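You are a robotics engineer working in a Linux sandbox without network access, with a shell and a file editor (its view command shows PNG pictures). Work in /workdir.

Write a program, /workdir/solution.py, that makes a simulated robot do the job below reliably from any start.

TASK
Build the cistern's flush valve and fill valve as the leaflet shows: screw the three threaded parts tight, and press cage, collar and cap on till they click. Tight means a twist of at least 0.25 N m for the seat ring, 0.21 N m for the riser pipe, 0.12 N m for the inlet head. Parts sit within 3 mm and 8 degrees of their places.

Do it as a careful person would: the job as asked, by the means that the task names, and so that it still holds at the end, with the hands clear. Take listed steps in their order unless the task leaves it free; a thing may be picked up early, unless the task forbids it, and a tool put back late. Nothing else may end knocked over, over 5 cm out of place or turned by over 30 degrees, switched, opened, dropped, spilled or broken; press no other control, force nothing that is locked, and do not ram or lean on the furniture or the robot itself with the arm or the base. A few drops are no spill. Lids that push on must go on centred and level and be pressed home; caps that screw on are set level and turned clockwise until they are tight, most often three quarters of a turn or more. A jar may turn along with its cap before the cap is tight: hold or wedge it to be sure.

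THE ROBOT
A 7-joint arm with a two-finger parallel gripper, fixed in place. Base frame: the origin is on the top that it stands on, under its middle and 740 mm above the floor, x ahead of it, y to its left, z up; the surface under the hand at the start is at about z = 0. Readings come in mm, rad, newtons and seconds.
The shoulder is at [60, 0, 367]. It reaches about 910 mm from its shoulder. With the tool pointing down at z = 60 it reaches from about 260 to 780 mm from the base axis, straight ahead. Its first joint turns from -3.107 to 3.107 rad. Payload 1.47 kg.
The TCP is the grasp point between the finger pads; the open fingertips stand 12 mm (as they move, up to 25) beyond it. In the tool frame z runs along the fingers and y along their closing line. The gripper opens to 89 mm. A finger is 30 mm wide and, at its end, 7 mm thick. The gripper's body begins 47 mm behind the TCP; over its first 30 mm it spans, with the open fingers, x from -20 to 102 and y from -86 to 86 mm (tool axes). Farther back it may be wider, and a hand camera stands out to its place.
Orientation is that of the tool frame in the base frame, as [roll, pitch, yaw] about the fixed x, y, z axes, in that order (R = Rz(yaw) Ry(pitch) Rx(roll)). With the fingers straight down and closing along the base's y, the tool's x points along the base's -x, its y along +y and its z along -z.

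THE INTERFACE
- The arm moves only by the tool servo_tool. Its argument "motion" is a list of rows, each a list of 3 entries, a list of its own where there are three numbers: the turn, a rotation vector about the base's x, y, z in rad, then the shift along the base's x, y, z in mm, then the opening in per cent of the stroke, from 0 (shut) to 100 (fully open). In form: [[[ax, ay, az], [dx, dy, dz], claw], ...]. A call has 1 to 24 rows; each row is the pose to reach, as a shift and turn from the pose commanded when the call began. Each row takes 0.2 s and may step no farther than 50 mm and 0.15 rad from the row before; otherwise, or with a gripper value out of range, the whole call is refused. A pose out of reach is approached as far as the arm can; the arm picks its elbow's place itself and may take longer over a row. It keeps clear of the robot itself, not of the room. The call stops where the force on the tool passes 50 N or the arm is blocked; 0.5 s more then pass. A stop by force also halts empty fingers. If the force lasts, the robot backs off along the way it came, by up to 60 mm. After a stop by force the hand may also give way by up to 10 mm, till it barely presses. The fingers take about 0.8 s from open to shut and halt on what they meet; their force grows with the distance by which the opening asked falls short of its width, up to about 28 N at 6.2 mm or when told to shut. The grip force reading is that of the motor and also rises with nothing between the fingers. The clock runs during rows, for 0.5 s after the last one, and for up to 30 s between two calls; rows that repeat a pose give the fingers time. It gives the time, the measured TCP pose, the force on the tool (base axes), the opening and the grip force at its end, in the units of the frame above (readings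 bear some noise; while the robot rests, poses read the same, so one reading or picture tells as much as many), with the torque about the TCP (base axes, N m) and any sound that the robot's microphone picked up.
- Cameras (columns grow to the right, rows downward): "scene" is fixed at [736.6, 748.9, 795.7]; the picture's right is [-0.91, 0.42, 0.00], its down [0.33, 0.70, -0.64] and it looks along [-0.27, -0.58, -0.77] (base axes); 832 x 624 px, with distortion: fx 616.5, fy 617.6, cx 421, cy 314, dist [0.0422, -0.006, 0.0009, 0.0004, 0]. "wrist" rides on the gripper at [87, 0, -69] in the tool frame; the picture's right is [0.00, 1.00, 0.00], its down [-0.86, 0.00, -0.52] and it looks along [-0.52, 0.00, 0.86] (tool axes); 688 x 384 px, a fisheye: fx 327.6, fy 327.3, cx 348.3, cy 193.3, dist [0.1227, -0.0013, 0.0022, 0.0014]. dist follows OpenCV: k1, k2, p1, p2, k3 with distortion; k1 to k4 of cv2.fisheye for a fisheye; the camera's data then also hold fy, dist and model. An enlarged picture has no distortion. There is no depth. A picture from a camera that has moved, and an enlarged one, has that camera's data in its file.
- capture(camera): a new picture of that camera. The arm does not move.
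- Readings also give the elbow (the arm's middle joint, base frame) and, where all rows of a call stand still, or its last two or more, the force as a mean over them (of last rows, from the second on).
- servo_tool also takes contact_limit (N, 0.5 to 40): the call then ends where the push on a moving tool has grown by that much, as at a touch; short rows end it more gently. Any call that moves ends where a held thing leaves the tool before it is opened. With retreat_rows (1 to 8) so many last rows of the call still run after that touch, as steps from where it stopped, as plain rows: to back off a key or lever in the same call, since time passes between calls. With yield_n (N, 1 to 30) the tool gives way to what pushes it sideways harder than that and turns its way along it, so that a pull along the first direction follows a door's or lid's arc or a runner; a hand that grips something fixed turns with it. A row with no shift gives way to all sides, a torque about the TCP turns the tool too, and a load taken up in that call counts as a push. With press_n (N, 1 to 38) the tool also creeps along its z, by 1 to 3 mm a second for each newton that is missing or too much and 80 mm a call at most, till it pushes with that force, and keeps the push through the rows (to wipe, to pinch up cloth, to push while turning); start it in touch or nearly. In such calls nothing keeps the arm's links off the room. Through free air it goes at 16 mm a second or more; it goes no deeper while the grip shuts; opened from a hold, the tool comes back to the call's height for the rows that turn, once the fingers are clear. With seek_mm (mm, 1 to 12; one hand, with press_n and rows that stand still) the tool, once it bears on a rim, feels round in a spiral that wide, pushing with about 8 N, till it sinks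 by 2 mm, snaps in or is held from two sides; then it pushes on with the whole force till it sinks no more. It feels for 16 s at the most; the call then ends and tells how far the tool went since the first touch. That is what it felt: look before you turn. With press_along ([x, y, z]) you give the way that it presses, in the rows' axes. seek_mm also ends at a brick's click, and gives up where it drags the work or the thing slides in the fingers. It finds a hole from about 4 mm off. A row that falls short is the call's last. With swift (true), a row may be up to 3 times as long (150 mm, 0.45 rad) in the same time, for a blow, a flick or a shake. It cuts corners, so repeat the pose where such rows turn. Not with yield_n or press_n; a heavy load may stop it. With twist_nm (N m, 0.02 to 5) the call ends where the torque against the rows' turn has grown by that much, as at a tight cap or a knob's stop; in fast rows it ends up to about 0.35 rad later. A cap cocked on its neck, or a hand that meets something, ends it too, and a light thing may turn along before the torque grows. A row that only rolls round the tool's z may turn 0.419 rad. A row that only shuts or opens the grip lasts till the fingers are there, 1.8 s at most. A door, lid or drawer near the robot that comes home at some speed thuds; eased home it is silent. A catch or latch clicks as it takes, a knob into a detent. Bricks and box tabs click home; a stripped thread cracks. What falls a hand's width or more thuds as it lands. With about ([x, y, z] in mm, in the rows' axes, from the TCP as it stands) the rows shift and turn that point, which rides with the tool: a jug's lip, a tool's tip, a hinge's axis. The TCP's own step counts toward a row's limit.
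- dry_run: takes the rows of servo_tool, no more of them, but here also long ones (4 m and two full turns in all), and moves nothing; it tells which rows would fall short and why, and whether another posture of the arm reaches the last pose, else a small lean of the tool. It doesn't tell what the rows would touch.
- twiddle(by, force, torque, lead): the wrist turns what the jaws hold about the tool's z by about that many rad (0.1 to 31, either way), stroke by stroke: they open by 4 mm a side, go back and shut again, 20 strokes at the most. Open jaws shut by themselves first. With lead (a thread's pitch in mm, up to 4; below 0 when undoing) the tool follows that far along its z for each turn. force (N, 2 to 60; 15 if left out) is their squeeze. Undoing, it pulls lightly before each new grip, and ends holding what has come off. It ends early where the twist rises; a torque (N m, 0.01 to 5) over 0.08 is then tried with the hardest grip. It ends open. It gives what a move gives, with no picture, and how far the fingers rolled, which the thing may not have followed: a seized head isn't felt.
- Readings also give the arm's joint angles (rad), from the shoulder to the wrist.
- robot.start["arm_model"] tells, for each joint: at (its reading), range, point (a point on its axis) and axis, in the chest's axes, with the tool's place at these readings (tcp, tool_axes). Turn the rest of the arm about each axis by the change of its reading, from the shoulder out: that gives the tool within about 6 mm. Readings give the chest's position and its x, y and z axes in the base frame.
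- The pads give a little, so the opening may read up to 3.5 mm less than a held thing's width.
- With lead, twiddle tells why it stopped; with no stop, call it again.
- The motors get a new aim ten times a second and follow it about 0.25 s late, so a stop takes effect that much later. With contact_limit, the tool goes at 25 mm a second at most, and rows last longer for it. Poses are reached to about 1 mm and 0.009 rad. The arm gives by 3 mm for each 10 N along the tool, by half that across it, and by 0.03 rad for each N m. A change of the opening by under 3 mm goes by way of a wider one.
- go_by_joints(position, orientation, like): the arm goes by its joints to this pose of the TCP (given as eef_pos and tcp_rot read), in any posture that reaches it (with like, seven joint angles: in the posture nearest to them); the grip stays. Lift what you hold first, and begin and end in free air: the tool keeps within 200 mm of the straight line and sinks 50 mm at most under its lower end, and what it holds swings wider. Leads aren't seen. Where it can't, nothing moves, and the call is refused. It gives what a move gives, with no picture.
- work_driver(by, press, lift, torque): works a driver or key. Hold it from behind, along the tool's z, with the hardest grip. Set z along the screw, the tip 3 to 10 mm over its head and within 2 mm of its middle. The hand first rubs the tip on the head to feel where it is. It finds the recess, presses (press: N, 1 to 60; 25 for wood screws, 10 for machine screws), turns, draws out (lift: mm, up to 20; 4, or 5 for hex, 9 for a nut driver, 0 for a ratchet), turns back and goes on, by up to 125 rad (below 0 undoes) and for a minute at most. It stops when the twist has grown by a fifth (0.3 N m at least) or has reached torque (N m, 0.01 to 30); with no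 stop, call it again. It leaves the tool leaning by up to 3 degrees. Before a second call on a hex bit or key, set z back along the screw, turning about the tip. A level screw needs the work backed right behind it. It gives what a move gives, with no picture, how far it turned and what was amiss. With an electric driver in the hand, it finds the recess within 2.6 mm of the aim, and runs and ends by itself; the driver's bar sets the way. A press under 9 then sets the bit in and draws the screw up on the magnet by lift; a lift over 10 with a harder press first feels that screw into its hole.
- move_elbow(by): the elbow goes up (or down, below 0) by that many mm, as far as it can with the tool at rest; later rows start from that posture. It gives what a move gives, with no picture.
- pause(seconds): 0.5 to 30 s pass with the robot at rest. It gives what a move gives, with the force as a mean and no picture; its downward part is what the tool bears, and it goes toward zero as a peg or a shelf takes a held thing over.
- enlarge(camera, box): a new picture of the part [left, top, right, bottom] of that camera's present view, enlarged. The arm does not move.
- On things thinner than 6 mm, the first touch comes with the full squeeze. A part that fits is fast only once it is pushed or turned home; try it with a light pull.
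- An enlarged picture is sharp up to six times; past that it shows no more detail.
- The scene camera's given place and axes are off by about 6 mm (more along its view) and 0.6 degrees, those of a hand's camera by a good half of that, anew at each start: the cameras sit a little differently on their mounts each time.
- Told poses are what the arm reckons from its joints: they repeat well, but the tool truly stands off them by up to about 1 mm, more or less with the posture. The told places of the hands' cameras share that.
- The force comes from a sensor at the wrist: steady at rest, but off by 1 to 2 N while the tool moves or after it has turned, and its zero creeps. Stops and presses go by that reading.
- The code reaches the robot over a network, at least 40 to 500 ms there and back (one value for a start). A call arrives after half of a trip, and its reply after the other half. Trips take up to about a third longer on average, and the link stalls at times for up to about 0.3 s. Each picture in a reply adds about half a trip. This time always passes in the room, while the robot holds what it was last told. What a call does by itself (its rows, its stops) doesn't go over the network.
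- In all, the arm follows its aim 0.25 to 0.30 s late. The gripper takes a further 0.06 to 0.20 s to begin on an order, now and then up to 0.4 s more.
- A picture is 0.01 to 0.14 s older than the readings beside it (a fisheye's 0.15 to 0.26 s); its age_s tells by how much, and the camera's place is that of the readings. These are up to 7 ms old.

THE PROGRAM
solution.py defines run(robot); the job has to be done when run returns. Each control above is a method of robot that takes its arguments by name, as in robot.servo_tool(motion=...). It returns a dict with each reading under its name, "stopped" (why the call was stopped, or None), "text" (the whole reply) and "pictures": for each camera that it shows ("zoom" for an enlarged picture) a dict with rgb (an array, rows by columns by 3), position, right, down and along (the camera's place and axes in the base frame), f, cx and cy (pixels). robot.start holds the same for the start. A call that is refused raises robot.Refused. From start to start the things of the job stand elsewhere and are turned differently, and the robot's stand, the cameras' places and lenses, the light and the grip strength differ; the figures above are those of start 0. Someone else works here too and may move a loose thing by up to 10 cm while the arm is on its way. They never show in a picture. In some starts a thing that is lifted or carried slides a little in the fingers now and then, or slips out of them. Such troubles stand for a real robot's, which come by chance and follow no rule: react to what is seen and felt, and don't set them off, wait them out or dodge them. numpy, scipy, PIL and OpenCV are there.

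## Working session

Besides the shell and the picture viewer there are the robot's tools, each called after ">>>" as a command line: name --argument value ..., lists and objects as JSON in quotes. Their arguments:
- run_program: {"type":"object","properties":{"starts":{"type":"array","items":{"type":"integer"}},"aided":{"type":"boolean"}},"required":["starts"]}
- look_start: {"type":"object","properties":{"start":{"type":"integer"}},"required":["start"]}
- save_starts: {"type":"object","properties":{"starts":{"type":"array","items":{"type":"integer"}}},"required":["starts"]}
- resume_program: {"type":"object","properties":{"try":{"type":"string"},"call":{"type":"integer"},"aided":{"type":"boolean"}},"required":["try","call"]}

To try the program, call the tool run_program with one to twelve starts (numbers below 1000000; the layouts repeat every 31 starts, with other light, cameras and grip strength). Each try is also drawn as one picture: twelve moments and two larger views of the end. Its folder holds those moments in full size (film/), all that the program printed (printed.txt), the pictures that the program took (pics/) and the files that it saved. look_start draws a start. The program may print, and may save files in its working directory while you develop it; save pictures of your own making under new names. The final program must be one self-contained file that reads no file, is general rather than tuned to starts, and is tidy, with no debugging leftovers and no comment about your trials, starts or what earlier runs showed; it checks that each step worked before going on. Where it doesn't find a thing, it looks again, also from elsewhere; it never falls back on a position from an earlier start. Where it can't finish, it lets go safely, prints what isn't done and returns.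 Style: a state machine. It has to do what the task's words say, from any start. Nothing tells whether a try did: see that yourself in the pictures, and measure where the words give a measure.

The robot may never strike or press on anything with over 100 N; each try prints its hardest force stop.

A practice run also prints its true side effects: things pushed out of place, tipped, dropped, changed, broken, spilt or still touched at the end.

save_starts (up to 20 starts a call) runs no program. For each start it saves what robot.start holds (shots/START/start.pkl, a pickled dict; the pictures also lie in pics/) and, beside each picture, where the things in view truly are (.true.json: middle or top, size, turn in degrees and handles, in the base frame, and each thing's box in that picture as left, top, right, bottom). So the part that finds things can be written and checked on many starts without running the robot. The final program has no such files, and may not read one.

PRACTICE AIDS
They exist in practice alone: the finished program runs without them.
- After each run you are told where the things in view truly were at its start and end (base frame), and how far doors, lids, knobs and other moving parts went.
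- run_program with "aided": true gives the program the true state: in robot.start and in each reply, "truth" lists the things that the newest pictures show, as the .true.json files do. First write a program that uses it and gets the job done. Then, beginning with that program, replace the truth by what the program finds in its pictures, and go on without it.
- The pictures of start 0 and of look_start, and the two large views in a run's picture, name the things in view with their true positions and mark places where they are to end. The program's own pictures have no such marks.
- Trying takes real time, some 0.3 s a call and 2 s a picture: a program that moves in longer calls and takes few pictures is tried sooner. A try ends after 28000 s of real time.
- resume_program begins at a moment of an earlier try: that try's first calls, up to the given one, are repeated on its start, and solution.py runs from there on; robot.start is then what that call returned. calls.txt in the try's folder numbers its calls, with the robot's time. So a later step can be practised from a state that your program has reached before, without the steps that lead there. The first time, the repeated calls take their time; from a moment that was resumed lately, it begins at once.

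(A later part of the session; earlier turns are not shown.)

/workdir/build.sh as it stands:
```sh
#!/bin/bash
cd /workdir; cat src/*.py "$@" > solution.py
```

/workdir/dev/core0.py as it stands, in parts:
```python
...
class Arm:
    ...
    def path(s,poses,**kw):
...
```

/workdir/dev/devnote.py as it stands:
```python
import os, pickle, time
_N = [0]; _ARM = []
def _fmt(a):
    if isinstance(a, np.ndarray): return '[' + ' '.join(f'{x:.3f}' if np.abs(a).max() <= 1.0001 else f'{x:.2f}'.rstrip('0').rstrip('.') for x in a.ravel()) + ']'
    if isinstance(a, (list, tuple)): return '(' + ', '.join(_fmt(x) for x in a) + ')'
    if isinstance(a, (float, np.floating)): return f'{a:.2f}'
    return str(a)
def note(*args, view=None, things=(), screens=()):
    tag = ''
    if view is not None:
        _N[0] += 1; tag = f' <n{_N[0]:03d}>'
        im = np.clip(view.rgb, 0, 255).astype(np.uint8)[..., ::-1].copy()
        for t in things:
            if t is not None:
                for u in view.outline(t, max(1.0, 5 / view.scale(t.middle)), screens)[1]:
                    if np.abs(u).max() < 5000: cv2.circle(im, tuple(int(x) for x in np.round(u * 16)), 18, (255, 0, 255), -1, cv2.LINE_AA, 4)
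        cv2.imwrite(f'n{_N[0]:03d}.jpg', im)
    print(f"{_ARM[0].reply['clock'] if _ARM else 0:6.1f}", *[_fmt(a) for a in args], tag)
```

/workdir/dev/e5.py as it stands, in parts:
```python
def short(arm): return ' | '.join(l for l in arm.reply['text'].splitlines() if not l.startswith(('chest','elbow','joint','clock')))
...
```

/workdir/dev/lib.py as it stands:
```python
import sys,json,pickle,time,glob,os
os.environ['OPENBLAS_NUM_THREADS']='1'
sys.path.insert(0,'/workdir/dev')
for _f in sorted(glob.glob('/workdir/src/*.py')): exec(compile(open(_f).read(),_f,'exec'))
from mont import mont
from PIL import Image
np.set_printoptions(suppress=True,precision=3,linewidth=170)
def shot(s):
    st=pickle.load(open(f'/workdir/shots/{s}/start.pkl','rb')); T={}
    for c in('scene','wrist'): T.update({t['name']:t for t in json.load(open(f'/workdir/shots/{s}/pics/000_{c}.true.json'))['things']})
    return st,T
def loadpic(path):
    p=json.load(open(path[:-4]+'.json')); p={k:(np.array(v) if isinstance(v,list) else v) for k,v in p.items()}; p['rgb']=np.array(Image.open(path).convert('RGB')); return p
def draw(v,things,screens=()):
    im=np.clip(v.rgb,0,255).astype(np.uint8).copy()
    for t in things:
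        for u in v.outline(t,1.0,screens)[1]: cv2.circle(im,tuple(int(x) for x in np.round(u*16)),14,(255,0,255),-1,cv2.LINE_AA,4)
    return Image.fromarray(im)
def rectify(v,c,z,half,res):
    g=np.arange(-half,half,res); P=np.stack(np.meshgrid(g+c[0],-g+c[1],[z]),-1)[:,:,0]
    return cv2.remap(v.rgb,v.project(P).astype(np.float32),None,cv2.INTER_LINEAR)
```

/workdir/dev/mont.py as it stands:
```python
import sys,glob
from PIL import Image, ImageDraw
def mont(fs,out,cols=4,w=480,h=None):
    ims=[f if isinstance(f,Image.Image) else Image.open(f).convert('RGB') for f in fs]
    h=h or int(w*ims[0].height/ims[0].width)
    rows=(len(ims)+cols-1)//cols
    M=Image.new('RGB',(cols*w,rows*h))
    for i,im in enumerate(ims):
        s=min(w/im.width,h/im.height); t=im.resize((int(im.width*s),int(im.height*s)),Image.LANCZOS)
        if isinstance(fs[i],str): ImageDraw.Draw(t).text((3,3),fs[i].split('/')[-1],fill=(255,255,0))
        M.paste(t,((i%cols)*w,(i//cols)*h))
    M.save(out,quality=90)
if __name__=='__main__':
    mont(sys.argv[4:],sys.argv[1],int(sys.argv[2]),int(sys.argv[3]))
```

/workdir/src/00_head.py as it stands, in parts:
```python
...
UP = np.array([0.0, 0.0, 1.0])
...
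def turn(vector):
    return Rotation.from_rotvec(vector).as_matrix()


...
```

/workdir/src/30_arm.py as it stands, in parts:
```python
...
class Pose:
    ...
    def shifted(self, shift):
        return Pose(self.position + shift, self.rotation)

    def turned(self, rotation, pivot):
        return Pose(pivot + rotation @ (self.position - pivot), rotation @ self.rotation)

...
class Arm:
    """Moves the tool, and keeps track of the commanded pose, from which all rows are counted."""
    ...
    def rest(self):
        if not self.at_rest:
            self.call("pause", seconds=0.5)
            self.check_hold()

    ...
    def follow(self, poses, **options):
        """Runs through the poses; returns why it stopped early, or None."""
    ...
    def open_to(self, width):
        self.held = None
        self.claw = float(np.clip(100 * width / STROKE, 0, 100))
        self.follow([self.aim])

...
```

```bash
cd /workdir; cat runs/010_start30/printed.txt | cut -c1-620
```

```text
   0.0 base scene 0.96 ((0.18, 0.00), (0.27, 0.28)) 
   0.0 leaflet 0.66 [320.85 -656.59 0] -186.66 
   0.0 stub scene outlet [357.25 -305.34 57.96] 0.60  <n001>
   0.0 stub scene inlet [234.04 -312.65 52.98] 0.61  <n002>
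   8.4 base wrist 0.96 ((0.13, 0.00), (0.32, 0.32)) 
   8.4 stub wrist outlet [356.15 -276.21 49.94] 0.67  <n003>
   8.4 stub wrist inlet [241.86 -275.93 48.69] 0.66  <n004>
   8.4 calibration residuals [-0.015 0.265 -0.566 0.042 -0.010 -0.007 0.127 -0.001 0.058 0.055 -0.001 -0.009 0.107 0.004 0.016 -0.757] 
   8.4 mount [-0.05 0.93 -2.26 0 -0 -0] ([356.04 -276.17 30], [240.83 -276.01 30]) 
  15.8 stub wrist outlet [352.61 -278.88 52.18] 0.77  <n005>
  15.8 stub wrist inlet [237.33 -278.75 53.94] 0.78  <n006>
  15.8 calibration residuals [-0.923 0.413 -0.454 0.008 0.337 0.047 0.001 -0.197 0.001 -0.198 0.102 0.064 0.056 -0.147 -0.105 -0.803 0.012 -0.100 0.044 -0.040 0.145 -0.113] 
  15.8 mount [-3.23 1.45 -1.82 0 0 0] ([356.06 -280.11 30], [240.84 -279.96 30]) 
  21.8 stub wrist outlet [355.79 -279.99 52.42] 0.82  <n007>
  21.8 stub wrist inlet [238.61 -278.89 52.08] 0.77  <n008>
  21.8 calibration residuals [-0.661 0.374 -0.487 -0.113 0.843 0.062 -0.018 -0.008 -0.024 -0.001 0.013 0.350 0.022 -0.320 -0.309 -0.828 -0.038 0.005 0.084 0.287 0.249 -0.148 0.145 0.222 0.207 -0.201 -0.523 -0.903] 
  21.8 mount [-2.31 1.31 -1.95 -0 0 0] ([355.71 -280.27 30], [240.36 -279.99 30]) 
  27.9 stub wrist outlet [356.03 -280.46 51.91] 0.77  <n009>
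  27.9 stub wrist inlet [240.73 -280.25 53.85] 0.66  <n010>
  27.9 calibration residuals [-0.761 0.291 -0.458 0.092 0.665 0.225 0.006 0.001 0.010 -0.006 0.069 0.321 0.015 -0.236 -0.077 -0.858 0.020 0.116 0.025 0.330 0.390 -0.217 0.298 -0.117 0.117 -0.026 -0.953 -0.959 -0.193 -0.014 -0.122 -0.349 0.266 -0.093] 
  27.9 mount [-2.66 1.02 -1.83 0 0 0] ([355.84 -280.25 30], [240.56 -280.11 30]) 
  27.9 calibration residuals [0.46 0.34 -0.59 0.97 -1.04 -0.12 0 -0 -0 -0 0.27 -0.19 -0.24 -0.2 0.25 -1.01] 
  27.9 leaflet 0.74 [319.03 -632.11 0] 175.92 
  34.1 identify scene outlet gasket 0.77 ((outlet gasket, 0.82)) [560.12 -408.61 4.26] [0.001 0.002 1.000]  <n011>
  34.1 identify scene inlet washer 0.74 ((inlet washer, 0.80)) [382.36 -131 4.02] [0.000 0.000 1.000]  <n012>
  34.1 identify scene seat ring 0.59 ((seat ring, 0.54)) [286.77 -159.62 14.33] [0.001 0.001 1.000]  <n013>
  34.1 identify scene riser pipe 0.50 ((riser pipe, 0.62)) [-28.09 -344.3 81.33] [-0.002 -0.001 1.000]  <n014>
  34.1 identify scene flush seal 0.81 ((flush seal, 0.81)) [507.6 -108.23 3.77] [0.001 0.001 1.000]  <n015>
  34.1 identify scene fill float 0.29 ((fill float, 0.43), (overflow collar, 0.12)) [116.81 -204.75 22.48] [0.002 -0.000 1.000]  <n016>
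  34.1 identify scene fill float 0.27 ((fill float, 0.21), (overflow collar, 0.69)) [473.08 -233.91 13.92] [0.001 0.002 1.000]  <n017>
  34.1 identify scene overflow tube 0.59 ((overflow tube, 0.70)) [187.9 -141.37 75.33] [-0.002 0.001 1.000]  <n018>
  34.1 identify scene inlet filter 0.67 ((inlet filter, 0.72)) [290.78 -438.9 14.39] [-0.000 -0.000 1.000]  <n019>
  34.1 identify scene flush float 0.87 ((flush float, 0.75), (head cap, 0.49)) [681.96 -307.08 13.32] [-0.000 0.002 1.000]  <n020>
  34.1 identify scene inlet head 0.40 ((inlet head, 0.55)) [204.91 -390.67 18.68] [0.001 0.000 1.000]  <n021>
  34.1 identify scene guide cage 0.93 ((guide cage, 0.70)) [609.64 -74.15 46.96] [-0.001 -0.000 1.000]  <n022>
  34.1 identify scene head cap 0.70 ((flush float, 0.35), (head cap, 0.83)) [44.18 -475.72 10.55] [0.001 0.001 1.000]  <n023>
  34.1 identify scene fill float 0.43 ((fill float, 0.42), (overflow collar, 0.44)) [123.1 -214.91 21.99] [0.592 -0.806 0.011]  <n024>
  34.1 identify scene diaphragm 0.20 ((diaphragm, 0.18)) [-173.81 -430.94 15.27] [-0.160 0.839 0.520]  <n025>
  59.1 identify wrist fill float 0.89 ((fill float, 0.97), (overflow collar, 0.12)) [117.93 -205.61 23.15] [0.002 0.001 1.000]  <n026>
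  59.1 identify wrist diaphragm 0.67 ((diaphragm, 0.82)) [-179.65 -442.33 8.46] [0.001 0.001 1.000]  <n027>
  59.1 ===== outlet gasket 
  68.0 inspect outlet gasket ([560.05 -405.53 5.49], [0.002 0.001 1.000], 0.91, [-0.07 3.08 1.23])  <n028>
  73.6 gripped 66.32 False 56.70 22.80 [-0.200 0.000 0.200] 
  75.1 gaps [45 45 45 45 45 45 44 44 44 44 44 44 44 44 44 45 45 45 45 45 45] 
  79.8 in hand [-0.19 0.26 18.68] [0.008 0.001 -1.000] [-0.458 0.259 0.271] [0.006 0.001 0.000] 0.73  <n029>
  79.8 guide [356.31 -279.7 52.16] [0.005 0.003 1.000] [0.470 0.551 0.162] 0.74  <n030>
  83.8 above [0.27 0.04 3.46] 
  86.5 lowered 0.00 False [1.06 0.35 1.32] [-0.8 0.9 2.8] (-0.02, 0.02, -0.02)  
  90.8 verify [1.01 -0.32 1.19] [0.003 0.002 1.000] (0.85, 0.85, 0.84, 0.41)  <n031>
  90.8 ===== inlet washer 
  96.0 inspect inlet washer ([381.58 -130.69 5.2], [-0.000 -0.001 1.000], 0.84, [-0.78 0.31 1.18])  <n032>
 101.6 gripped 23.37 False 29.70 22.40 [0.000 0.000 -0.100] 
 103.1 gaps [23 23 23 23 23 23 23 23 23 23 23 23 23 23 23 23 23 23 23 23 23] 
 107.8 in hand [-0.31 0.64 20.5] [-0.006 -0.002 -1.000] [-0.31 0.64 -1.81] [-0.006 -0.002 0.000] 0.82  <n033>
 107.8 guide [241.33 -280.11 54.13] [0.003 -0.002 1.000] [0.771 -0.007 0.126] 0.83  <n034>
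 111.8 above [0.19 0.33 3.58] 
 114.5 lowered 1.50 False [1.11 0.16 1.81] [0.100 0.400 -0.300] (-0.04, 0.01, 0.00)  
 118.6 verify [1.55 0.68 1.61] [-0.009 -0.003 1.000] (0.83, 0.83, 0.36, 0.39)  <n035>
 118.6 ===== seat ring 
 124.0 inspect seat ring ([287.34 -159.27 16.04], [0.000 -0.001 1.000], 0.73, [0.57 0.35 1.71])  <n036>
 130.9 gripped -8.86 False 55.60 22.70 [-0.300 -0.200 -0.200] 
 132.3 gaps [48 48 48 48 48 48 48 48 48 48 48 48 48 48 48 48 48 48 48 48 48] 
 136.6 in hand [-0.18 0.65 11.19] [0.003 0.001 -1.000] [-0.228 0.654 0.428] [0.004 0.001 0.000] 0.74  <n037>
 136.6 guide [356.39 -279.64 52.3] [0.006 0.006 1.000] [0.548 0.611 0.303] 0.70  <n038>
 140.7 above [0.1 -0.03 3.91] 
 142.8 lowered -1.00 True [-0.29 1.19 6.32] [-0.700 -0.100 0.800] (0.03, -0.04, 0.03)  
 151.2 eef_pos: [355.5, -280.3, 69.2] | tcp_rot: [-3.14, 0.005, -2.185] | ft_force: [-0.3, -0.3, -0.2] | mean force: [-0.27, -0.09, 0.45] | wrist_torque: [0.02, -0.06, -0.03] | opening: 69.7 | grasp_force: 0.1 | fingers rolled: 3.002 | strokes: 2 
 168.1 eef_pos: [355.2, -279.5, 67.9] | tcp_rot: [-3.14, 0.005, -3.1] | ft_force: [-0.5, -0.5, -0.1] | mean force: [-0.38, -0.51, -0.17] | wrist_torque: [0.03, -0.09, -0.05] | opening: 69.1 | grasp_force: 0.1 | fingers rolled: 3.002 | strokes: 3 
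 184.6 eef_pos: [355.1, -279.7, 66.6] | tcp_rot: [3.136, 0.0, 2.274] | ft_force: [-0.5, -0.4, -0.2] | mean force: [-0.37, -0.45, -0.04] | wrist_torque: [-0.01, -0.1, -0.07] | opening: 69.9 | grasp_force: 0.1 | fingers rolled: 3.002 | strokes: 2 
 208.4 eef_pos: [355.4, -280.0, 66.1] | tcp_rot: [3.138, 0.003, 2.415] | ft_force: [-0.3, -0.7, 0.0] | mean force: [-0.37, -0.72, -0.04] | wrist_torque: [0.03, -0.06, -0.07] | opening: 69.9 | grasp_force: 0.1 | fingers rolled: 3.002 | strokes: 3 
 232.3 eef_pos: [354.8, -279.2, 64.9] | tcp_rot: [3.142, 0.007, 2.55] | ft_force: [-0.4, -0.6, -0.2] | mean force: [-0.29, -0.66, -0.07] | wrist_torque: [0.02, -0.08, -0.07] | opening: 69.9 | grasp_force: 0.1 | fingers rolled: 3.002 | strokes: 3 
 255.3 eef_pos: [355.5, -279.5, 63.6] | tcp_rot: [-3.136, 0.004, 2.69] | ft_force: [-0.6, -0.6, 0.0] | mean force: [-0.41, -0.59, -0.16] | wrist_torque: [0.02, -0.11, -0.06] | opening: 69.9 | grasp_force: 0.0 | fingers rolled: 3.002 | strokes: 3 
 277.6 eef_pos: [355.4, -279.7, 63.5] | tcp_rot: [3.138, -0.01, -1.592] | ft_force: [-0.3, -0.4, -0.4] | mean force: [-0.35, -0.3, -0.3] | wrist_torque: [0.04, -0.05, -0.01] | opening: 69.9 | grasp_force: 0.1 | fingers rolled: 1.117 | strokes: 3 | stopped: the twist at the wrist rose to the torque asked for 
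 282.2 verify [-0.948 -0.294 0.704] [-0.000 -0.001 1.000] (0.36, 0.89, 0.89, 0.28)  <n039>
 282.2 ===== riser pipe 
 288.7 inspect riser pipe ([-22.8 -343.01 81.53], [0.001 0.001 1.000], 0.68, [5.29 1.29 0.2])  <n040>
 295.0 gripped 62.75 False 20.00 22.90 [-0.200 0.100 0.200] 
 296.5 gaps [61 61 61 61 61 61 61 61 61 61 61 61 61 61 61 61 61 61 61 61 61] 
 305.4 in hand [1.65 0.97 55.38] [-0.003 -0.004 -1.000] [0.977 0.969 -0.592] [-0.001 -0.004 0.000] 0.64  <n041>
 305.4 guide [241.14 -280.58 53.94] [0.001 0.000 1.000] [0.588 -0.477 -0.063] 0.83  <n042>
 309.3 above [0.61 -0.05 4.38] 
 311.5 lowered -1.00 True [-0.78 -1.18 5.11] [0.100 0.400 0.400] (-0.02, -0.01, 0.01)  
 320.0 eef_pos: [241.4, -279.3, 166.0] | tcp_rot: [3.14, 0.0, -2.429] | ft_force: [-0.2, -0.1, -0.2] | mean force: [-0.15, -0.02, -0.28] | wrist_torque: [-0.01, -0.04, -0.03] | opening: 29.7 | grasp_force: 0.0 | fingers rolled: 3.002 | strokes: 2 
 336.0 eef_pos: [240.8, -279.8, 165.1] | tcp_rot: [3.14, 0.003, 2.948] | ft_force: [-0.3, -0.3, -0.1] | mean force: [-0.16, -0.64, -0.1] | wrist_torque: [0.0, -0.07, -0.07] | opening: 29.7 | grasp_force: 0.0 | fingers rolled: 3.002 | strokes: 2 
 359.3 eef_pos: [240.2, -280.0, 163.4] | tcp_rot: [3.138, 0.002, 3.086] | ft_force: [-0.3, -0.2, -0.2] | mean force: [-0.37, -0.36, -0.11] | wrist_torque: [-0.01, -0.06, -0.06] | opening: 29.7 | grasp_force: 0.1 | fingers rolled: 3.002 | strokes: 3 
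 381.7 eef_pos: [239.8, -279.7, 161.9] | tcp_rot: [-3.137, 0.007, -3.065] | ft_force: [-0.4, -0.3, -0.2] | mean force: [-0.44, -0.23, -0.18] | wrist_torque: [0.0, -0.08, -0.06] | opening: 29.7 | grasp_force: 0.2 | fingers rolled: 3.002 | strokes: 3 
 404.1 eef_pos: [240.1, -279.7, 161.1] | tcp_rot: [-3.129, 0.005, -2.932] | ft_force: [-0.4, -0.1, -0.3] | mean force: [-0.39, -0.21, -0.28] | wrist_torque: [-0.02, -0.07, -0.05] | opening: 29.7 | grasp_force: 0.0 | fingers rolled: 3.002 | strokes: 3 
 426.7 eef_pos: [240.3, -279.5, 160.7] | tcp_rot: [-3.126, -0.003, -2.798] | ft_force: [0.0, 0.0, -0.3] | mean force: [0.05, -0.28, -0.19] | wrist_torque: [-0.04, -0.03, -0.04] | opening: 29.7 | grasp_force: 0.1 | fingers rolled: 3.002 | strokes: 3 
 449.5 eef_pos: [241.1, -281.8, 160.4] | tcp_rot: [3.135, -0.021, -1.117] | ft_force: [-0.2, 0.4, -0.1] | mean force: [-0.12, 0.22, -0.08] | wrist_torque: [-0.06, -0.02, -0.01] | opening: 30.8 | grasp_force: 0.2 | fingers rolled: 0.873 | strokes: 3 | stopped: the twist at the wrist rose to the torque asked for 
 454.1 verify [-1.1 -0.5 -1.42] [-0.003 0.001 1.000] (0.51, 0.66, 0.47, 0.42)  <n043>
 454.1 ===== flush seal 
 461.5 inspect flush seal ([505.58 -108.71 5.05], [-0.001 0.001 1.000], 0.90, [-0.08 -0.46 1.28])  <n044>
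 467.5 gripped 33.89 False 39.70 22.80 [-0.300 0.200 0.000] 
 469.0 gaps [1 -8 6 30 53 45 34 31 36 48 53 51 45 43 46 53 53 45 34 31 36] 
 473.7 in hand [0.37 -0.08 21.86] [-0.007 0.000 -1.000] [0.163 -0.081 -0.585] [-0.004 0.000 0.000] 0.89  <n045>
 473.7 guide [356.13 -280.77 67.85] [-0.001 -0.001 1.000] [0.204 0.123 -0.051] 0.81  <n046>
 477.6 above [-0.05 0.12 3.99] 
 478.7 lowered 9.50 False [0.16 0.32 13.94] [0.100 -0.200 0.000] (0.03, 0.01, 0.00)  
 482.6 verify [0.246 0.349 -0.035] [0.001 -0.001 1.000] (0.91, 0.91, 0.59, 0.41)  <n047>
 482.6 ===== fill float 
 489.4 inspect fill float ([118.33 -205.61 23.47], [0.001 -0.002 1.000], 0.91, [0.402 -0.002 0.312])  <n048>
 496.3 gripped -25.70 False 50.50 22.70 [0.2 0.3 3.6] 
 498.4 gaps [52 52 52 52 52 52 52 51 51 51 51 51 51 52 52 52 52 52 52 52 52] 
 502.4 in hand [0.12 -0.54 19.74] [0.002 0.002 -1.000] [0.298 -0.537 -0.593] [-0.000 0.002 0.000] 0.87  <n049>
 502.4 guide [240.79 -280.32 172.8] [-0.003 0.002 1.000] [0.289 -0.478 0.610] 0.74  <n050>
 506.6 above [-0.18 0.37 3.16] 
 513.8 lowered -1.00 False [0.566 -0.106 -0.031] [-0.6 0 3.1] (-0.01, -0.07, -0.02)  
 518.1 verify [0.491 -0.061 -0.379] [-0.000 -0.002 1.000] (0.94, 0.94, 0.94, 0.33)  <n051>
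 518.1 ===== overflow tube 
 523.5 inspect overflow tube ([189.26 -142.67 76.31], [-0.001 -0.000 1.000], 0.72, [1.37 -1.3 0.98])  <n052>
 529.9 gripped -32.23 False 24.80 22.40 [-0.300 0.100 0.000] 
 531.4 gaps [84 88 83 79 77 76 77 79 77 76 77 80 84 88 83 79 77 76 77 79 77] 
 536.0 in hand [-0.29 -0.53 64.02] [-0.004 0.003 -1.000] [-0.291 -0.533 0.123] [-0.004 0.003 0.000] 0.59  <n053>
 536.0 guide [356.17 -280.43 64.98] [0.002 -0.003 1.000] [-0.010 0.102 0.122] 0.87  <n054>
 540.2 above [0.52 -0.08 7.2] 
 542.5 lowered -1.00 False [0.923 -0.082 -0.976] [-0.300 0.500 0.400] (-0.05, -0.02, -0.01)  
 547.0 verify [0.874 -0.288 0.099] [0.000 -0.003 1.000] (0.75, 0.76, 0.59, 0.50)  <n055>
 547.0 ===== inlet filter 
 553.4 inspect inlet filter ([293.07 -436.67 15.68], [-0.000 -0.001 1.000], 0.90, [2.29 2.23 1.29])  <n056>
 559.1 gripped 32.74 False 16.70 22.70 [-0.100 0.200 0.300] 
 560.6 gaps [76 76 76 76 76 76 70 66 65 67 73 76 73 66 65 68 76 76 70 66 65] 
 565.5 in hand [0.26 -0.36 29.34] [0.001 0.005 -1.000] [0.192 -0.363 -0.878] [0.002 0.005 0.000] 0.84  <n057>
 565.5 guide [240.67 -280.36 172.42] [-0.003 0.000 1.000] [0.169 -0.513 0.232] 0.79  <n058>
 569.6 above [-0.06 -0.13 3.84] 
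 572.1 lowered 2.00 False [0.68 -0.51 1.87] [-0.200 0.000 0.200] (-0.03, -0.02, 0.00)  
 576.2 verify [0.48 0.19 1.24] [0.005 -0.010 1.000] (0.98, 0.98, 0.98, 0.35)  <n059>
 576.2 ===== flush float 
Traceback (most recent call last):
  File "solution.py", line 1260, in run
    J.pick(step)
    ~~~~~~^^^^^^
  File "solution.py", line 1174, in pick
    bench.travel(grasp.shifted((thing.shape.height - step.band[0] + 25) * UP))
    ~~~~~~~~~~~~^^^^^^^^^^^^^^^^^^^^^^^^^^^^^^^^^^^^^^^^^^^^^^^^^^^^^^^^^^^^^^
  File "solution.py", line 930, in travel
    self.arm.glide(self.route_to(goal))
    ~~~~~~~~~~~~~~^^^^^^^^^^^^^^^^^^^^^
  File "solution.py", line 658, in glide
    raise Setback(f"a free move ended early ({stopped})")
<run_path>.Setback: a free move ended early (the arm fell short)
```

View /workdir/runs/010_start30/film.png

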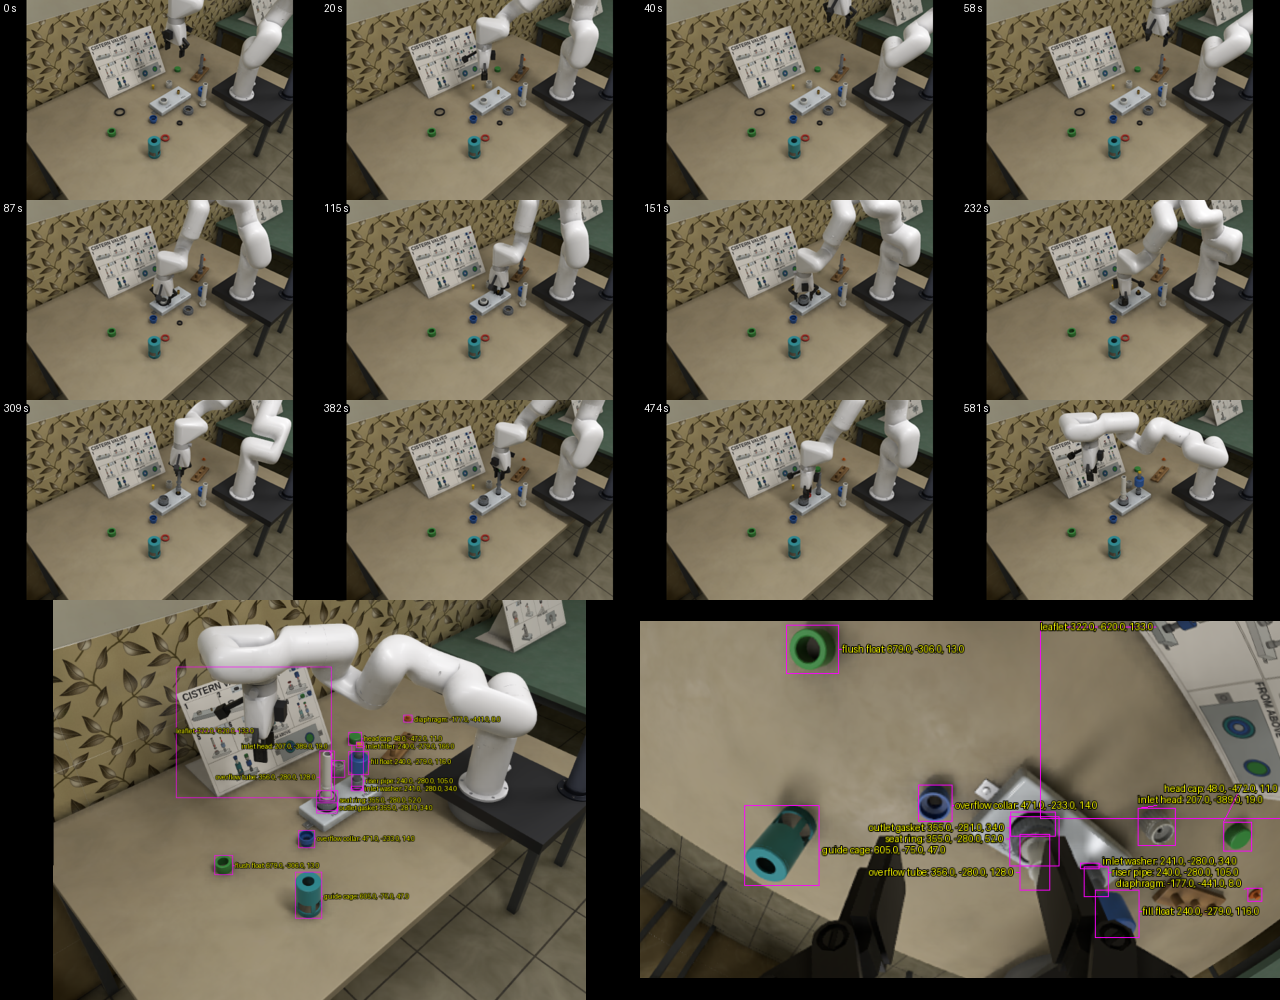

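```bash
cd /workdir && ls runs/010_start30 | head -80 | tr '\n' ' '; echo; tail -8 runs/010_start30/calls.txt | cut -c1-600; grep -n twiddle runs/010_start30/calls.txt | cut -c1-200
```

```text
calls.txt film film.png n001.jpg n002.jpg n003.jpg n004.jpg n005.jpg n006.jpg n007.jpg n008.jpg n009.jpg n010.jpg n011.jpg n012.jpg n013.jpg n014.jpg n015.jpg n016.jpg n017.jpg n018.jpg n019.jpg n020.jpg n021.jpg n022.jpg n023.jpg n024.jpg n025.jpg n026.jpg n027.jpg n028.jpg n029.jpg n030.jpg n031.jpg n032.jpg n033.jpg n034.jpg n035.jpg n036.jpg n037.jpg n038.jpg n039.jpg n040.jpg n041.jpg n042.jpg n043.jpg n044.jpg n045.jpg n046.jpg n047.jpg n048.jpg n049.jpg n050.jpg n051.jpg n052.jpg n053.jpg n054.jpg n055.jpg n056.jpg n057.jpg n058.jpg n059.jpg pics printed.txt solution.py 
203 568.3 s servo_tool
204 569.6 s servo_tool
205 572.1 s servo_tool
206 573.5 s servo_tool
207 574.8 s servo_tool
208 576.2 s pause
209 576.5 s enlarge
210 580.6 s servo_tool
97:97 151.2 s twiddle
98:98 168.1 s twiddle
99:99 184.6 s twiddle
100:100 208.4 s twiddle
101:101 232.3 s twiddle
102:102 255.3 s twiddle
103:103 277.6 s twiddle
123:123 320.0 s twiddle
124:124 336.0 s twiddle
125:125 359.3 s twiddle
126:126 381.7 s twiddle
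127:127 404.1 s twiddle
128:128 426.7 s twiddle
129:129 449.5 s twiddle
```

```bash
cd /workdir && python3 - <<'E'
import sys; sys.path.insert(0,'dev')
from lib import *
st,T=shot(30)
print(st['arm_model'])
print(st['text'])
for s in range(31):
    st,T=shot(s); print(s, np.array(st['joint angles']), st['elbow'], st['eef_pos'])
E
```

```text
{'at': [-1.01299, -0.36285, 0.09669, 2.42234, 0.0377, 1.08106, 2.19999], 'range': [[-3.05433, 3.05433], [-2.02458, 2.05949], [-3.05433, 3.05433], [-0.05236, 3.15905], [-3.05433, 3.05433], [-1.65806, 3.10669], [-3.05433, 3.05433]], 'point': [[60.0, 0.0, 0.0], [60.0, 0.0, 0.0], [5.0, 88.2, 274.0], [35.1, 49.5, 292.5], [237.0, -222.4, 199.7], [237.0, -222.4, 199.7], [281.7, -283.8, 102.6]], 'axis': [[0.0, 0.0, 1.0], [0.8484, 0.5293, 0.0], [-0.1879, 0.3011, 0.9349], [0.7967, 0.6034, -0.0343], [0.5198, -0.713, -0.4706], [0.8078, 0.5895, -0.001], [-0.001, -0.0003, -1.0]], 'slides': [False, False, False, False, False, False, False], 'tcp': [281.6, -283.9, -47.2], 'tool_axes': [[-1.0, -0.0012, 0.001], [-0.0012, 1.0, -0.0003], [-0.001, -0.0003, -1.0]]}
clock: 0.0
eef_pos: [281.5, -283.9, 319.8]
tcp_rot: [-3.141, -0.002, -3.14]
ft_force: [0.0, 0.0, 0.0]
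wrist_torque: [0.0, 0.0, 0.0]
opening: 88.8
grasp_force: 0.1
joint angles: [-1.012, -0.363, 0.096, 2.423, 0.038, 1.08, 2.201]
elbow: [34.9, 49.0, 660.0]
chest position: [0.1, -0.0, 367.1]
chest axes: [[1.0, 0.0, 0.0], [0.0, 1.0, 0.0], [0.0, 0.0, 1.0]]
0 [ 1.696 -0.763 -1.585  2.077 -0.834  1.203 -2.658] [137.9, -195.0, 579.2] [531.4, -53.2, 257.3]
1 [ 0.895 -0.202 -0.316  2.194 -0.068  1.141 -2.527] [67.1, -17.9, 663.9] [412.7, 219.3, 344.6]
2 [-1.761 -0.942  1.199  2.218  0.864  1.45   2.227] [151.0, 212.9, 555.0] [455.2, -85.7, 316.9]
3 [ 0.51   0.     0.127  2.063  0.     1.079 -2.505] [102.2, 31.0, 660.1] [435.5, 277.8, 319.5]
4 [-0.424  0.101 -0.045  2.103  0.005  0.937  2.67 ] [134.0, -36.0, 653.0] [488.1, -216.3, 265.6]
5 [ 0.689 -0.133  0.122  2.203  0.019  1.07  -2.34 ] [66.0, 13.1, 663.9] [352.5, 311.8, 321.1]
6 [ 1.241 -0.733 -0.73   2.433 -0.478  1.326 -2.365] [39.1, -168.9, 610.9] [367.4, 103.5, 349.0]
7 [ 1.525 -0.648 -1.196  2.276 -0.642  1.215 -2.473] [101.9, -162.9, 611.9] [459.0, 59.5, 304.1]
8 [ 1.351 -0.85  -1.049  2.183 -0.71   1.494 -2.581] [60.0, -208.0, 580.1] [444.9, -25.9, 366.5]
9 [ 0.862 -0.716 -0.754  2.398 -0.48   1.339 -2.775] [-19.0, -147.1, 613.0] [390.4, -28.6, 354.1]
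10 [-0.752 -0.185  0.274  2.295  0.059  1.026  2.628] [66.1, 13.2, 664.0] [424.9, -183.5, 306.0]
11 [ 1.073 -0.499 -0.6    2.55  -0.319  1.038 -2.443] [37.1, -104.0, 645.0] [365.7, 139.7, 287.4]
12 [-1.861 -0.888  1.189  2.197  0.813  1.436  2.14 ] [168.1, 192.2, 567.1] [443.7, -133.3, 326.4]
13 [-0.895 -0.304  0.269  2.499  0.098  0.939  2.443] [46.2, 39.0, 662.0] [356.2, -210.4, 274.7]
14 [-0.887 -0.25   0.216  2.328  0.061  1.061  2.438] [54.9, 24.9, 663.8] [371.0, -239.0, 315.9]
15 [ 1.3   -0.641 -1.239  2.307 -0.663  1.166 -2.707] [64.9, -169.1, 612.0] [461.1, -37.9, 286.1]
16 [ 0.873 -0.716 -0.745  2.384 -0.473  1.354 -2.766] [-18.0, -148.0, 613.1] [390.6, -24.9, 359.6]
17 [ 1.328 -0.325 -0.843  2.334 -0.279  1.045 -2.489] [82.9, -68.1, 656.1] [421.7, 164.2, 302.0]
18 [ 1.426 -0.595 -1.264  2.332 -0.642  1.103 -2.599] [88.1, -157.0, 619.1] [462.9, 15.1, 273.6]
19 [ 1.299 -0.429 -0.878  2.463 -0.391  0.998 -2.456] [73.8, -99.1, 647.1] [404.6, 133.3, 275.6]
20 [ 1.508 -0.644 -1.203  2.285 -0.646  1.203 -2.491] [99.0, -164.0, 613.1] [459.6, 52.2, 300.3]
21 [ 0.991 -0.274 -0.401  2.201 -0.115  1.196 -2.496] [58.9, -39.2, 662.0] [402.4, 208.3, 361.6]
22 [-1.026 -0.243  0.576  2.262  0.148  1.087  2.609] [70.1, 38.0, 661.9] [433.3, -162.7, 324.3]
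23 [-0.218  0.073 -0.202  2.077  0.017  0.993  2.714] [129.1, -26.0, 654.9] [497.9, -193.1, 286.2]
24 [-1.866 -0.881  1.176  2.185  0.801  1.445  2.138] [168.0, 190.0, 569.1] [442.6, -136.4, 333.2]
25 [ 0.97  -0.19   0.126  2.372  0.028  0.958 -2.063] [52.0, 0.0, 664.9] [240.0, 354.3, 284.4]
26 [ 1.559 -0.648 -1.159  2.093 -0.599  1.381 -2.525] [106.1, -160.9, 613.0] [478.1, 49.0, 364.9]
27 [ 0.761 -0.044  0.098  2.231  0.005  0.955 -2.285] [85.0, 30.9, 661.9] [347.5, 333.5, 280.6]
28 [-1.463 -0.26   0.077  2.224  0.021  1.178  1.745] [61.2, 25.0, 663.8] [135.8, -390.4, 357.1]
29 [ 1.421  1.066 -1.995  2.166  0.925  1.599  2.274] [144.0, 236.0, 527.0] [461.4, -41.3, 336.5]
30 [-1.012 -0.363  0.096  2.423  0.038  1.08   2.201] [34.9, 49.0, 660.0] [281.5, -283.9, 319.8]
```

```bash
cd /workdir && cat >> dev/devnote.py <<'E'
class Logged:
    """dev: counts and logs calls"""
    def __init__(self, robot, first=0):
        self._r, self.n, self.start, self.Refused = robot, first, robot.start, robot.Refused
        self._f = open('log.txt', 'w')
    def __getattr__(self, name):
        def call(**a):
            self.n += 1
            b = {k: v for k, v in a.items() if k != 'motion'}
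            if 'motion' in a: b['rows'] = len(a['motion']); b['last'] = _fmt([np.array(a['motion'][-1][0]), np.array(a['motion'][-1][1]), a['motion'][-1][2]])
            try:
                r = getattr(self._r, name)(**a)
            except Exception as e:
                print(self.n, name, b, 'REFUSED', e, file=self._f, flush=True); raise
            print(self.n, name, b, '->', '' if name in ('enlarge', 'capture') else ' | '.join(l for l in r['text'].splitlines() if not l.startswith('chest')), file=self._f, flush=True)
            return r
        return call
E
cat > dev/e6.py <<'E'
def run(robot):
    robot = Logged(robot, 96)
    arm = Arm(robot); _ARM.append(arm); arm.claw = 0
    print(robot.start['text']); print(robot.start.get('truth'))
    def roll(by, step, **o):
        n = int(abs(by) / step) + 1; a = arm.aim
        return arm.follow([a.turned(turn(-by * k / n * UP), a.position).shifted(-UP * (max(by, 0) * k / n * 2 / 6.283)) for k in range(1, n + 1)], **o)
    w = arm.opening
    for i in range(4):
        s = roll(4.0, 0.3, twist_nm=0.15); note('stroke', s, short(arm))
        arm.open_to(w + 8); roll(-4.0, 0.4); arm.open_to(0); note('regrip', short(arm))
    for i in range(30):
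        s = roll(0.15, 0.05); arm.rest(); note('creep', short(arm))
        if 'crack' in arm.reply['text']: break
    print(robot.capture(camera='wrist').get('truth'))
    arm.open_to(w + 8)
E
./build.sh dev/devnote.py dev/e6.py; sed -n 90,98p runs/010_start30/calls.txt
```

```text
90 135.2 s servo_tool
91 136.6 s pause
92 136.9 s enlarge
93 137.7 s enlarge
94 139.2 s servo_tool
95 140.7 s servo_tool
96 142.8 s servo_tool
97 151.2 s twiddle
98 168.1 s twiddle
```

>>> resume_program --try "010_start30" --call 96 --aided true

```text
start 30: the program crashed; ended at 147 s after 1 calls; force stops 0; side effects: cv seat is still touched; picture: runs/011_start30/film.png
truly, at the start (base frame, mm): outlet gasket middle [558.0, -406.0, 4.0], turned 97.0 degrees; flush seal middle [505.0, -109.0, 4.0], turned -149.0 degrees; overflow tube middle [188.0, -142.0, 75.0], turned -8.0 degrees; flush float middle [679.0, -306.0, 13.0], turned -130.0 degrees; inlet washer middle [381.0, -131.0, 4.0], turned -106.0 degrees; fill float middle [118.0, -205.0, 22.0], turned -91.0 degrees; inlet filter middle [292.0, -436.0, 15.0], turned -34.0 degrees; diaphragm middle [-177.0, -441.0, 8.0], turned -121.0 degrees; seat ring middle [286.0, -160.0, 14.0], turned 150.0 degrees; guide cage middle [605.0, -75.0, 47.0], turned 26.0 degrees; overflow collar middle [471.0, -233.0, 14.0], turned -104.0 degrees; riser pipe middle [-24.0, -343.0, 81.0], turned -165.0 degrees; inlet head middle [207.0, -389.0, 19.0], turned 159.0 degrees; head cap middle [48.0, -472.0, 11.0], turned 173.0 degrees; leaflet middle [322.0, -620.0, 133.0], turned 176.0 degrees; peg block middle [-24.0, -343.0, 20.0], turned -165.0 degrees
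truly, at the end (base frame, mm): outlet gasket middle [355.0, -281.0, 34.0], turned 93.0 degrees; flush seal middle [505.0, -109.0, 4.0], turned -149.0 degrees; overflow tube middle [188.0, -142.0, 75.0], turned -8.0 degrees; flush float middle [679.0, -306.0, 13.0], turned -130.0 degrees; inlet washer middle [241.0, -280.0, 34.0], turned -140.0 degrees; fill float middle [118.0, -205.0, 22.0], turned -91.0 degrees; inlet filter middle [292.0, -436.0, 15.0], turned -34.0 degrees; diaphragm middle [-177.0, -441.0, 8.0], turned -121.0 degrees; seat ring middle [355.0, -280.0, 57.0], turned -73.0 degrees; guide cage middle [605.0, -75.0, 47.0], turned 26.0 degrees; overflow collar middle [471.0, -233.0, 14.0], turned -104.0 degrees; riser pipe middle [-24.0, -343.0, 81.0], turned -165.0 degrees; inlet head middle [207.0, -389.0, 19.0], turned 159.0 degrees; leaflet middle [322.0, -620.0, 133.0], turned 176.0 degrees; peg block middle [-24.0, -343.0, 20.0], turned -165.0 degrees
05.0, -109.0, 4.0], 'size': [40.0, 40.0, 7.0], 'yaw': -149.0, 'tilt': 0, 'foot_top_z': [0.0, 7.0]}, {'name': 'overflow tube', 'centre': [188.0, -142.0, 75.0], 'size': [37.0, 37.0, 150.0], 'yaw': -8.0, 'tilt': 0, 'foot_top_z': [0.0, 150.0]}, {'name': 'flush float', 'centre': [679.0, -306.0, 13.0], 'size': [40.0, 40.0, 26.0], 'yaw': -130.0, 'tilt': 0, 'foot_top_z': [0.0, 26.0]}, {'name': 'inlet washer', 'centre': [241.0, -280.0, 34.0], 'size': [29.0, 29.0, 8.0], 'yaw': -140.0, 'tilt': 0, 'foot_top_z': [30.0, 38.0]}, {'name': 'fill float', 'centre': [118.0, -205.0, 22.0], 'size': [50.0, 50.0, 44.0], 'yaw': -91.0, 'tilt': 0, 'foot_top_z': [0.0, 44.0]}, {'name': 'inlet filter', 'centre': [292.0, -436.0, 15.0], 'size': [17.0, 17.0, 29.0], 'yaw': -34.0, 'tilt': 0, 'foot_top_z': [0.0, 29.0]}, {'name': 'diaphragm',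 'centre': [-177.0, -441.0, 8.0], 'size': [27.0, 27.0, 16.0], 'yaw': -121.0, 'tilt': 0, 'foot_top_z': [0.0, 16.0]}, {'name': 'seat ring', 'centre': [355.0, -280.0, 58.0], 'size': [55.0, 55.0, 28.0], 'yaw': 157.0, 'tilt': 0, 'foot_top_z': [44.0, 72.0]}, {'name': 'guide cage', 'centre': [605.0, -75.0, 47.0], 'size': [56.0, 56.0, 93.0], 'yaw': 26.0, 'tilt': 0, 'foot_top_z': [0.0, 93.0]}, {'name': 'overflow collar', 'centre': [471.0, -233.0, 14.0], 'size': [39.0, 39.0, 28.0], 'yaw': -104.0, 'tilt': 0, 'foot_top_z': [0.0, 28.0]}, {'name': 'riser pipe', 'centre': [-24.0, -343.0, 81.0], 'size': [29.0, 29.0, 134.0], 'yaw': -165.0, 'tilt': 0, 'foot_top_z': [14.0, 148.0]}, {'name': 'inlet head', 'centre': [207.0, -389.0, 19.0], 'size': [37.0, 37.0, 37.0], 'yaw': 159.0, 'tilt': 0, 'foot_top_z': [0.0, 37.0]}, {'name': 'head cap', 'centre': [48.0, -472.0, 11.0], 'size': [40.0, 40.0, 21.0], 'yaw': 173.0, 'tilt': 0, 'foot_top_z': [0.0, 21.0]}, {'name': 'leaflet', 'centre': [322.0, -620.0, 133.0], 'size': [420.0, 193.0, 265.0], 'yaw': 176.0, 'tilt': 0, 'foot_top_z': [0.0, 265.0]}, {'name': 'peg block', 'centre': [-24.0, -343.0, 20.0], 'size': [170.0, 52.0, 40.0], 'yaw': -165.0, 'tilt': 0, 'foot_top_z': [0.0, 40.0]}]
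Traceback (most recent call last):
  File "solution.py", line 1280, in run
    s = roll(4.0, 0.3, twist_nm=0.15); note('stroke', s, short(arm))
                                                         ^^^^^
NameError: name 'short' is not defined
```

```bash
cd /workdir && cat >> dev/devnote.py <<'E'
def short(arm): return ' | '.join(l for l in arm.reply['text'].splitlines() if not l.startswith(('chest','elbow','joint','clock')))
E
sed -i "s/print(robot.start\['text'\]); print(robot.start.get('truth'))/pass/; s/print(robot.capture(camera='wrist').get('truth'))/pass/" dev/e6.py; ./build.sh dev/devnote.py dev/e6.py
```

```text
(no output)
```

>>> resume_program --try "010_start30" --call 96

```text
start 30: the program ran to its end; ended at 272 s after 77 calls; force stops 0; side effects: none; picture: runs/012_start30/film.png
truly, at the start (base frame, mm): outlet gasket middle [558.0, -406.0, 4.0], turned 97.0 degrees; flush seal middle [505.0, -109.0, 4.0], turned -149.0 degrees; overflow tube middle [188.0, -142.0, 75.0], turned -8.0 degrees; flush float middle [679.0, -306.0, 13.0], turned -130.0 degrees; inlet washer middle [381.0, -131.0, 4.0], turned -106.0 degrees; fill float middle [118.0, -205.0, 22.0], turned -91.0 degrees; inlet filter middle [292.0, -436.0, 15.0], turned -34.0 degrees; diaphragm middle [-177.0, -441.0, 8.0], turned -121.0 degrees; seat ring middle [286.0, -160.0, 14.0], turned 150.0 degrees; guide cage middle [605.0, -75.0, 47.0], turned 26.0 degrees; overflow collar middle [471.0, -233.0, 14.0], turned -104.0 degrees; riser pipe middle [-24.0, -343.0, 81.0], turned -165.0 degrees; inlet head middle [207.0, -389.0, 19.0], turned 159.0 degrees; head cap middle [48.0, -472.0, 11.0], turned 173.0 degrees; leaflet middle [322.0,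 -620.0, 133.0], turned 176.0 degrees; peg block middle [-24.0, -343.0, 20.0], turned -165.0 degrees
truly, at the end (base frame, mm): outlet gasket middle [355.0, -281.0, 34.0], turned 93.0 degrees; flush seal middle [505.0, -109.0, 4.0], turned -149.0 degrees; overflow tube middle [188.0, -142.0, 75.0], turned -8.0 degrees; flush float middle [679.0, -306.0, 13.0], turned -130.0 degrees; inlet washer middle [241.0, -280.0, 34.0], turned -140.0 degrees; fill float middle [118.0, -205.0, 22.0], turned -91.0 degrees; inlet filter middle [292.0, -436.0, 15.0], turned -34.0 degrees; diaphragm middle [-177.0, -441.0, 8.0], turned -121.0 degrees; seat ring middle [355.0, -280.0, 52.0], turned 141.0 degrees; guide cage middle [605.0, -75.0, 47.0], turned 26.0 degrees; overflow collar middle [471.0, -233.0, 14.0], turned -104.0 degrees; riser pipe middle [-24.0, -343.0, 81.0], turned -165.0 degrees; inlet head middle [207.0, -389.0, 19.0], turned 159.0 degrees; leaflet middle [322.0, -620.0, 133.0], turned 176.0 degrees; peg block middle [-24.0, -343.0, 20.0], turned -165.0 degrees
ft_force: [1.1, -3.6, 0.2] | mean force: [1.29, -3.94, 0.12] | wrist_torque: [-0.07, 0.08, 0.04] | opening: 55.1 | grasp_force: 22.7 
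 240.1 creep eef_pos: [354.7, -280.5, 64.6] | tcp_rot: [3.135, -0.01, -2.173] | ft_force: [1.6, -5.4, 0.3] | mean force: [1.06, -4.41, 0.27] | wrist_torque: [-0.06, 0.07, 0.36] | opening: 55.1 | grasp_force: 22.4 
 243.0 creep eef_pos: [355.8, -279.2, 64.6] | tcp_rot: [3.14, -0.005, -2.32] | ft_force: [3.1, -2.9, 0.1] | mean force: [2.51, -2.38, -0.07] | wrist_torque: [0.31, 0.23, 0.38] | opening: 55.6 | grasp_force: 23.0 
 245.9 creep eef_pos: [356.2, -278.9, 65.2] | tcp_rot: [3.141, -0.003, -2.482] | ft_force: [0.2, -1.4, 0.1] | mean force: [0.24, -0.35, 0.15] | wrist_torque: [-0.19, -0.21, 0.15] | opening: 55.6 | grasp_force: 22.5 
 248.8 creep eef_pos: [356.6, -278.8, 65.2] | tcp_rot: [-3.14, -0.003, -2.623] | ft_force: [0.4, -0.8, 0.6] | mean force: [-0.33, -0.44, 0.99] | wrist_torque: [0.56, 0.3, 0.41] | opening: 55.1 | grasp_force: 23.3 
 251.6 creep eef_pos: [356.2, -279.2, 65.0] | tcp_rot: [-3.14, -0.002, -2.777] | ft_force: [1.5, -1.9, 0.2] | mean force: [0.67, -0.27, 0.77] | wrist_torque: [0.05, -0.05, 0.2] | opening: 55.9 | grasp_force: 22.3 
 254.4 creep eef_pos: [356.3, -279.3, 65.2] | tcp_rot: [-3.14, -0.002, -2.929] | ft_force: [0.6, -1.1, -0.1] | mean force: [-0.21, -0.19, 0.78] | wrist_torque: [0.52, 0.07, 0.14] | opening: 55.6 | grasp_force: 23.0 
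 258.0 creep eef_pos: [355.8, -279.6, 65.6] | tcp_rot: [3.141, -0.007, -3.079] | ft_force: [-1.4, -3.7, -3.3] | mean force: [-0.86, -1.68, -1.96] | wrist_torque: [-0.29, -0.03, 0.01] | opening: 55.6 | grasp_force: 22.3 
 260.8 creep eef_pos: [357.3, -279.7, 66.3] | tcp_rot: [-3.138, -0.006, 3.058] | ft_force: [0.6, -2.1, -0.1] | mean force: [0.64, -3.59, -2.12] | wrist_torque: [0.08, -0.03, 0.31] | opening: 55.9 | grasp_force: 22.7 
 263.6 creep eef_pos: [356.4, -279.8, 66.2] | tcp_rot: [-3.136, 0.0, 2.899] | ft_force: [1.7, -6.0, -1.3] | mean force: [1.04, -3.39, -0.03] | wrist_torque: [0.31, -0.15, -0.16] | opening: 55.1 | grasp_force: 22.6 
 266.5 creep eef_pos: [355.8, -279.7, 66.2] | tcp_rot: [-3.14, -0.009, 2.754] | ft_force: [-0.2, -4.7, -0.1] | mean force: [0.21, -4.11, 0.11] | wrist_torque: [0.37, -0.21, 0.21] | opening: 55.6 | grasp_force: 23.2 
 269.3 creep eef_pos: [355.5, -279.5, 66.2] | tcp_rot: [-3.14, 0.0, 2.6] | ft_force: [-1.0, -3.6, 0.2] | mean force: [-0.35, -3.49, 0.15] | wrist_torque: [0.23, -0.17, 0.05] | opening: 55.9 | grasp_force: 23.2
```

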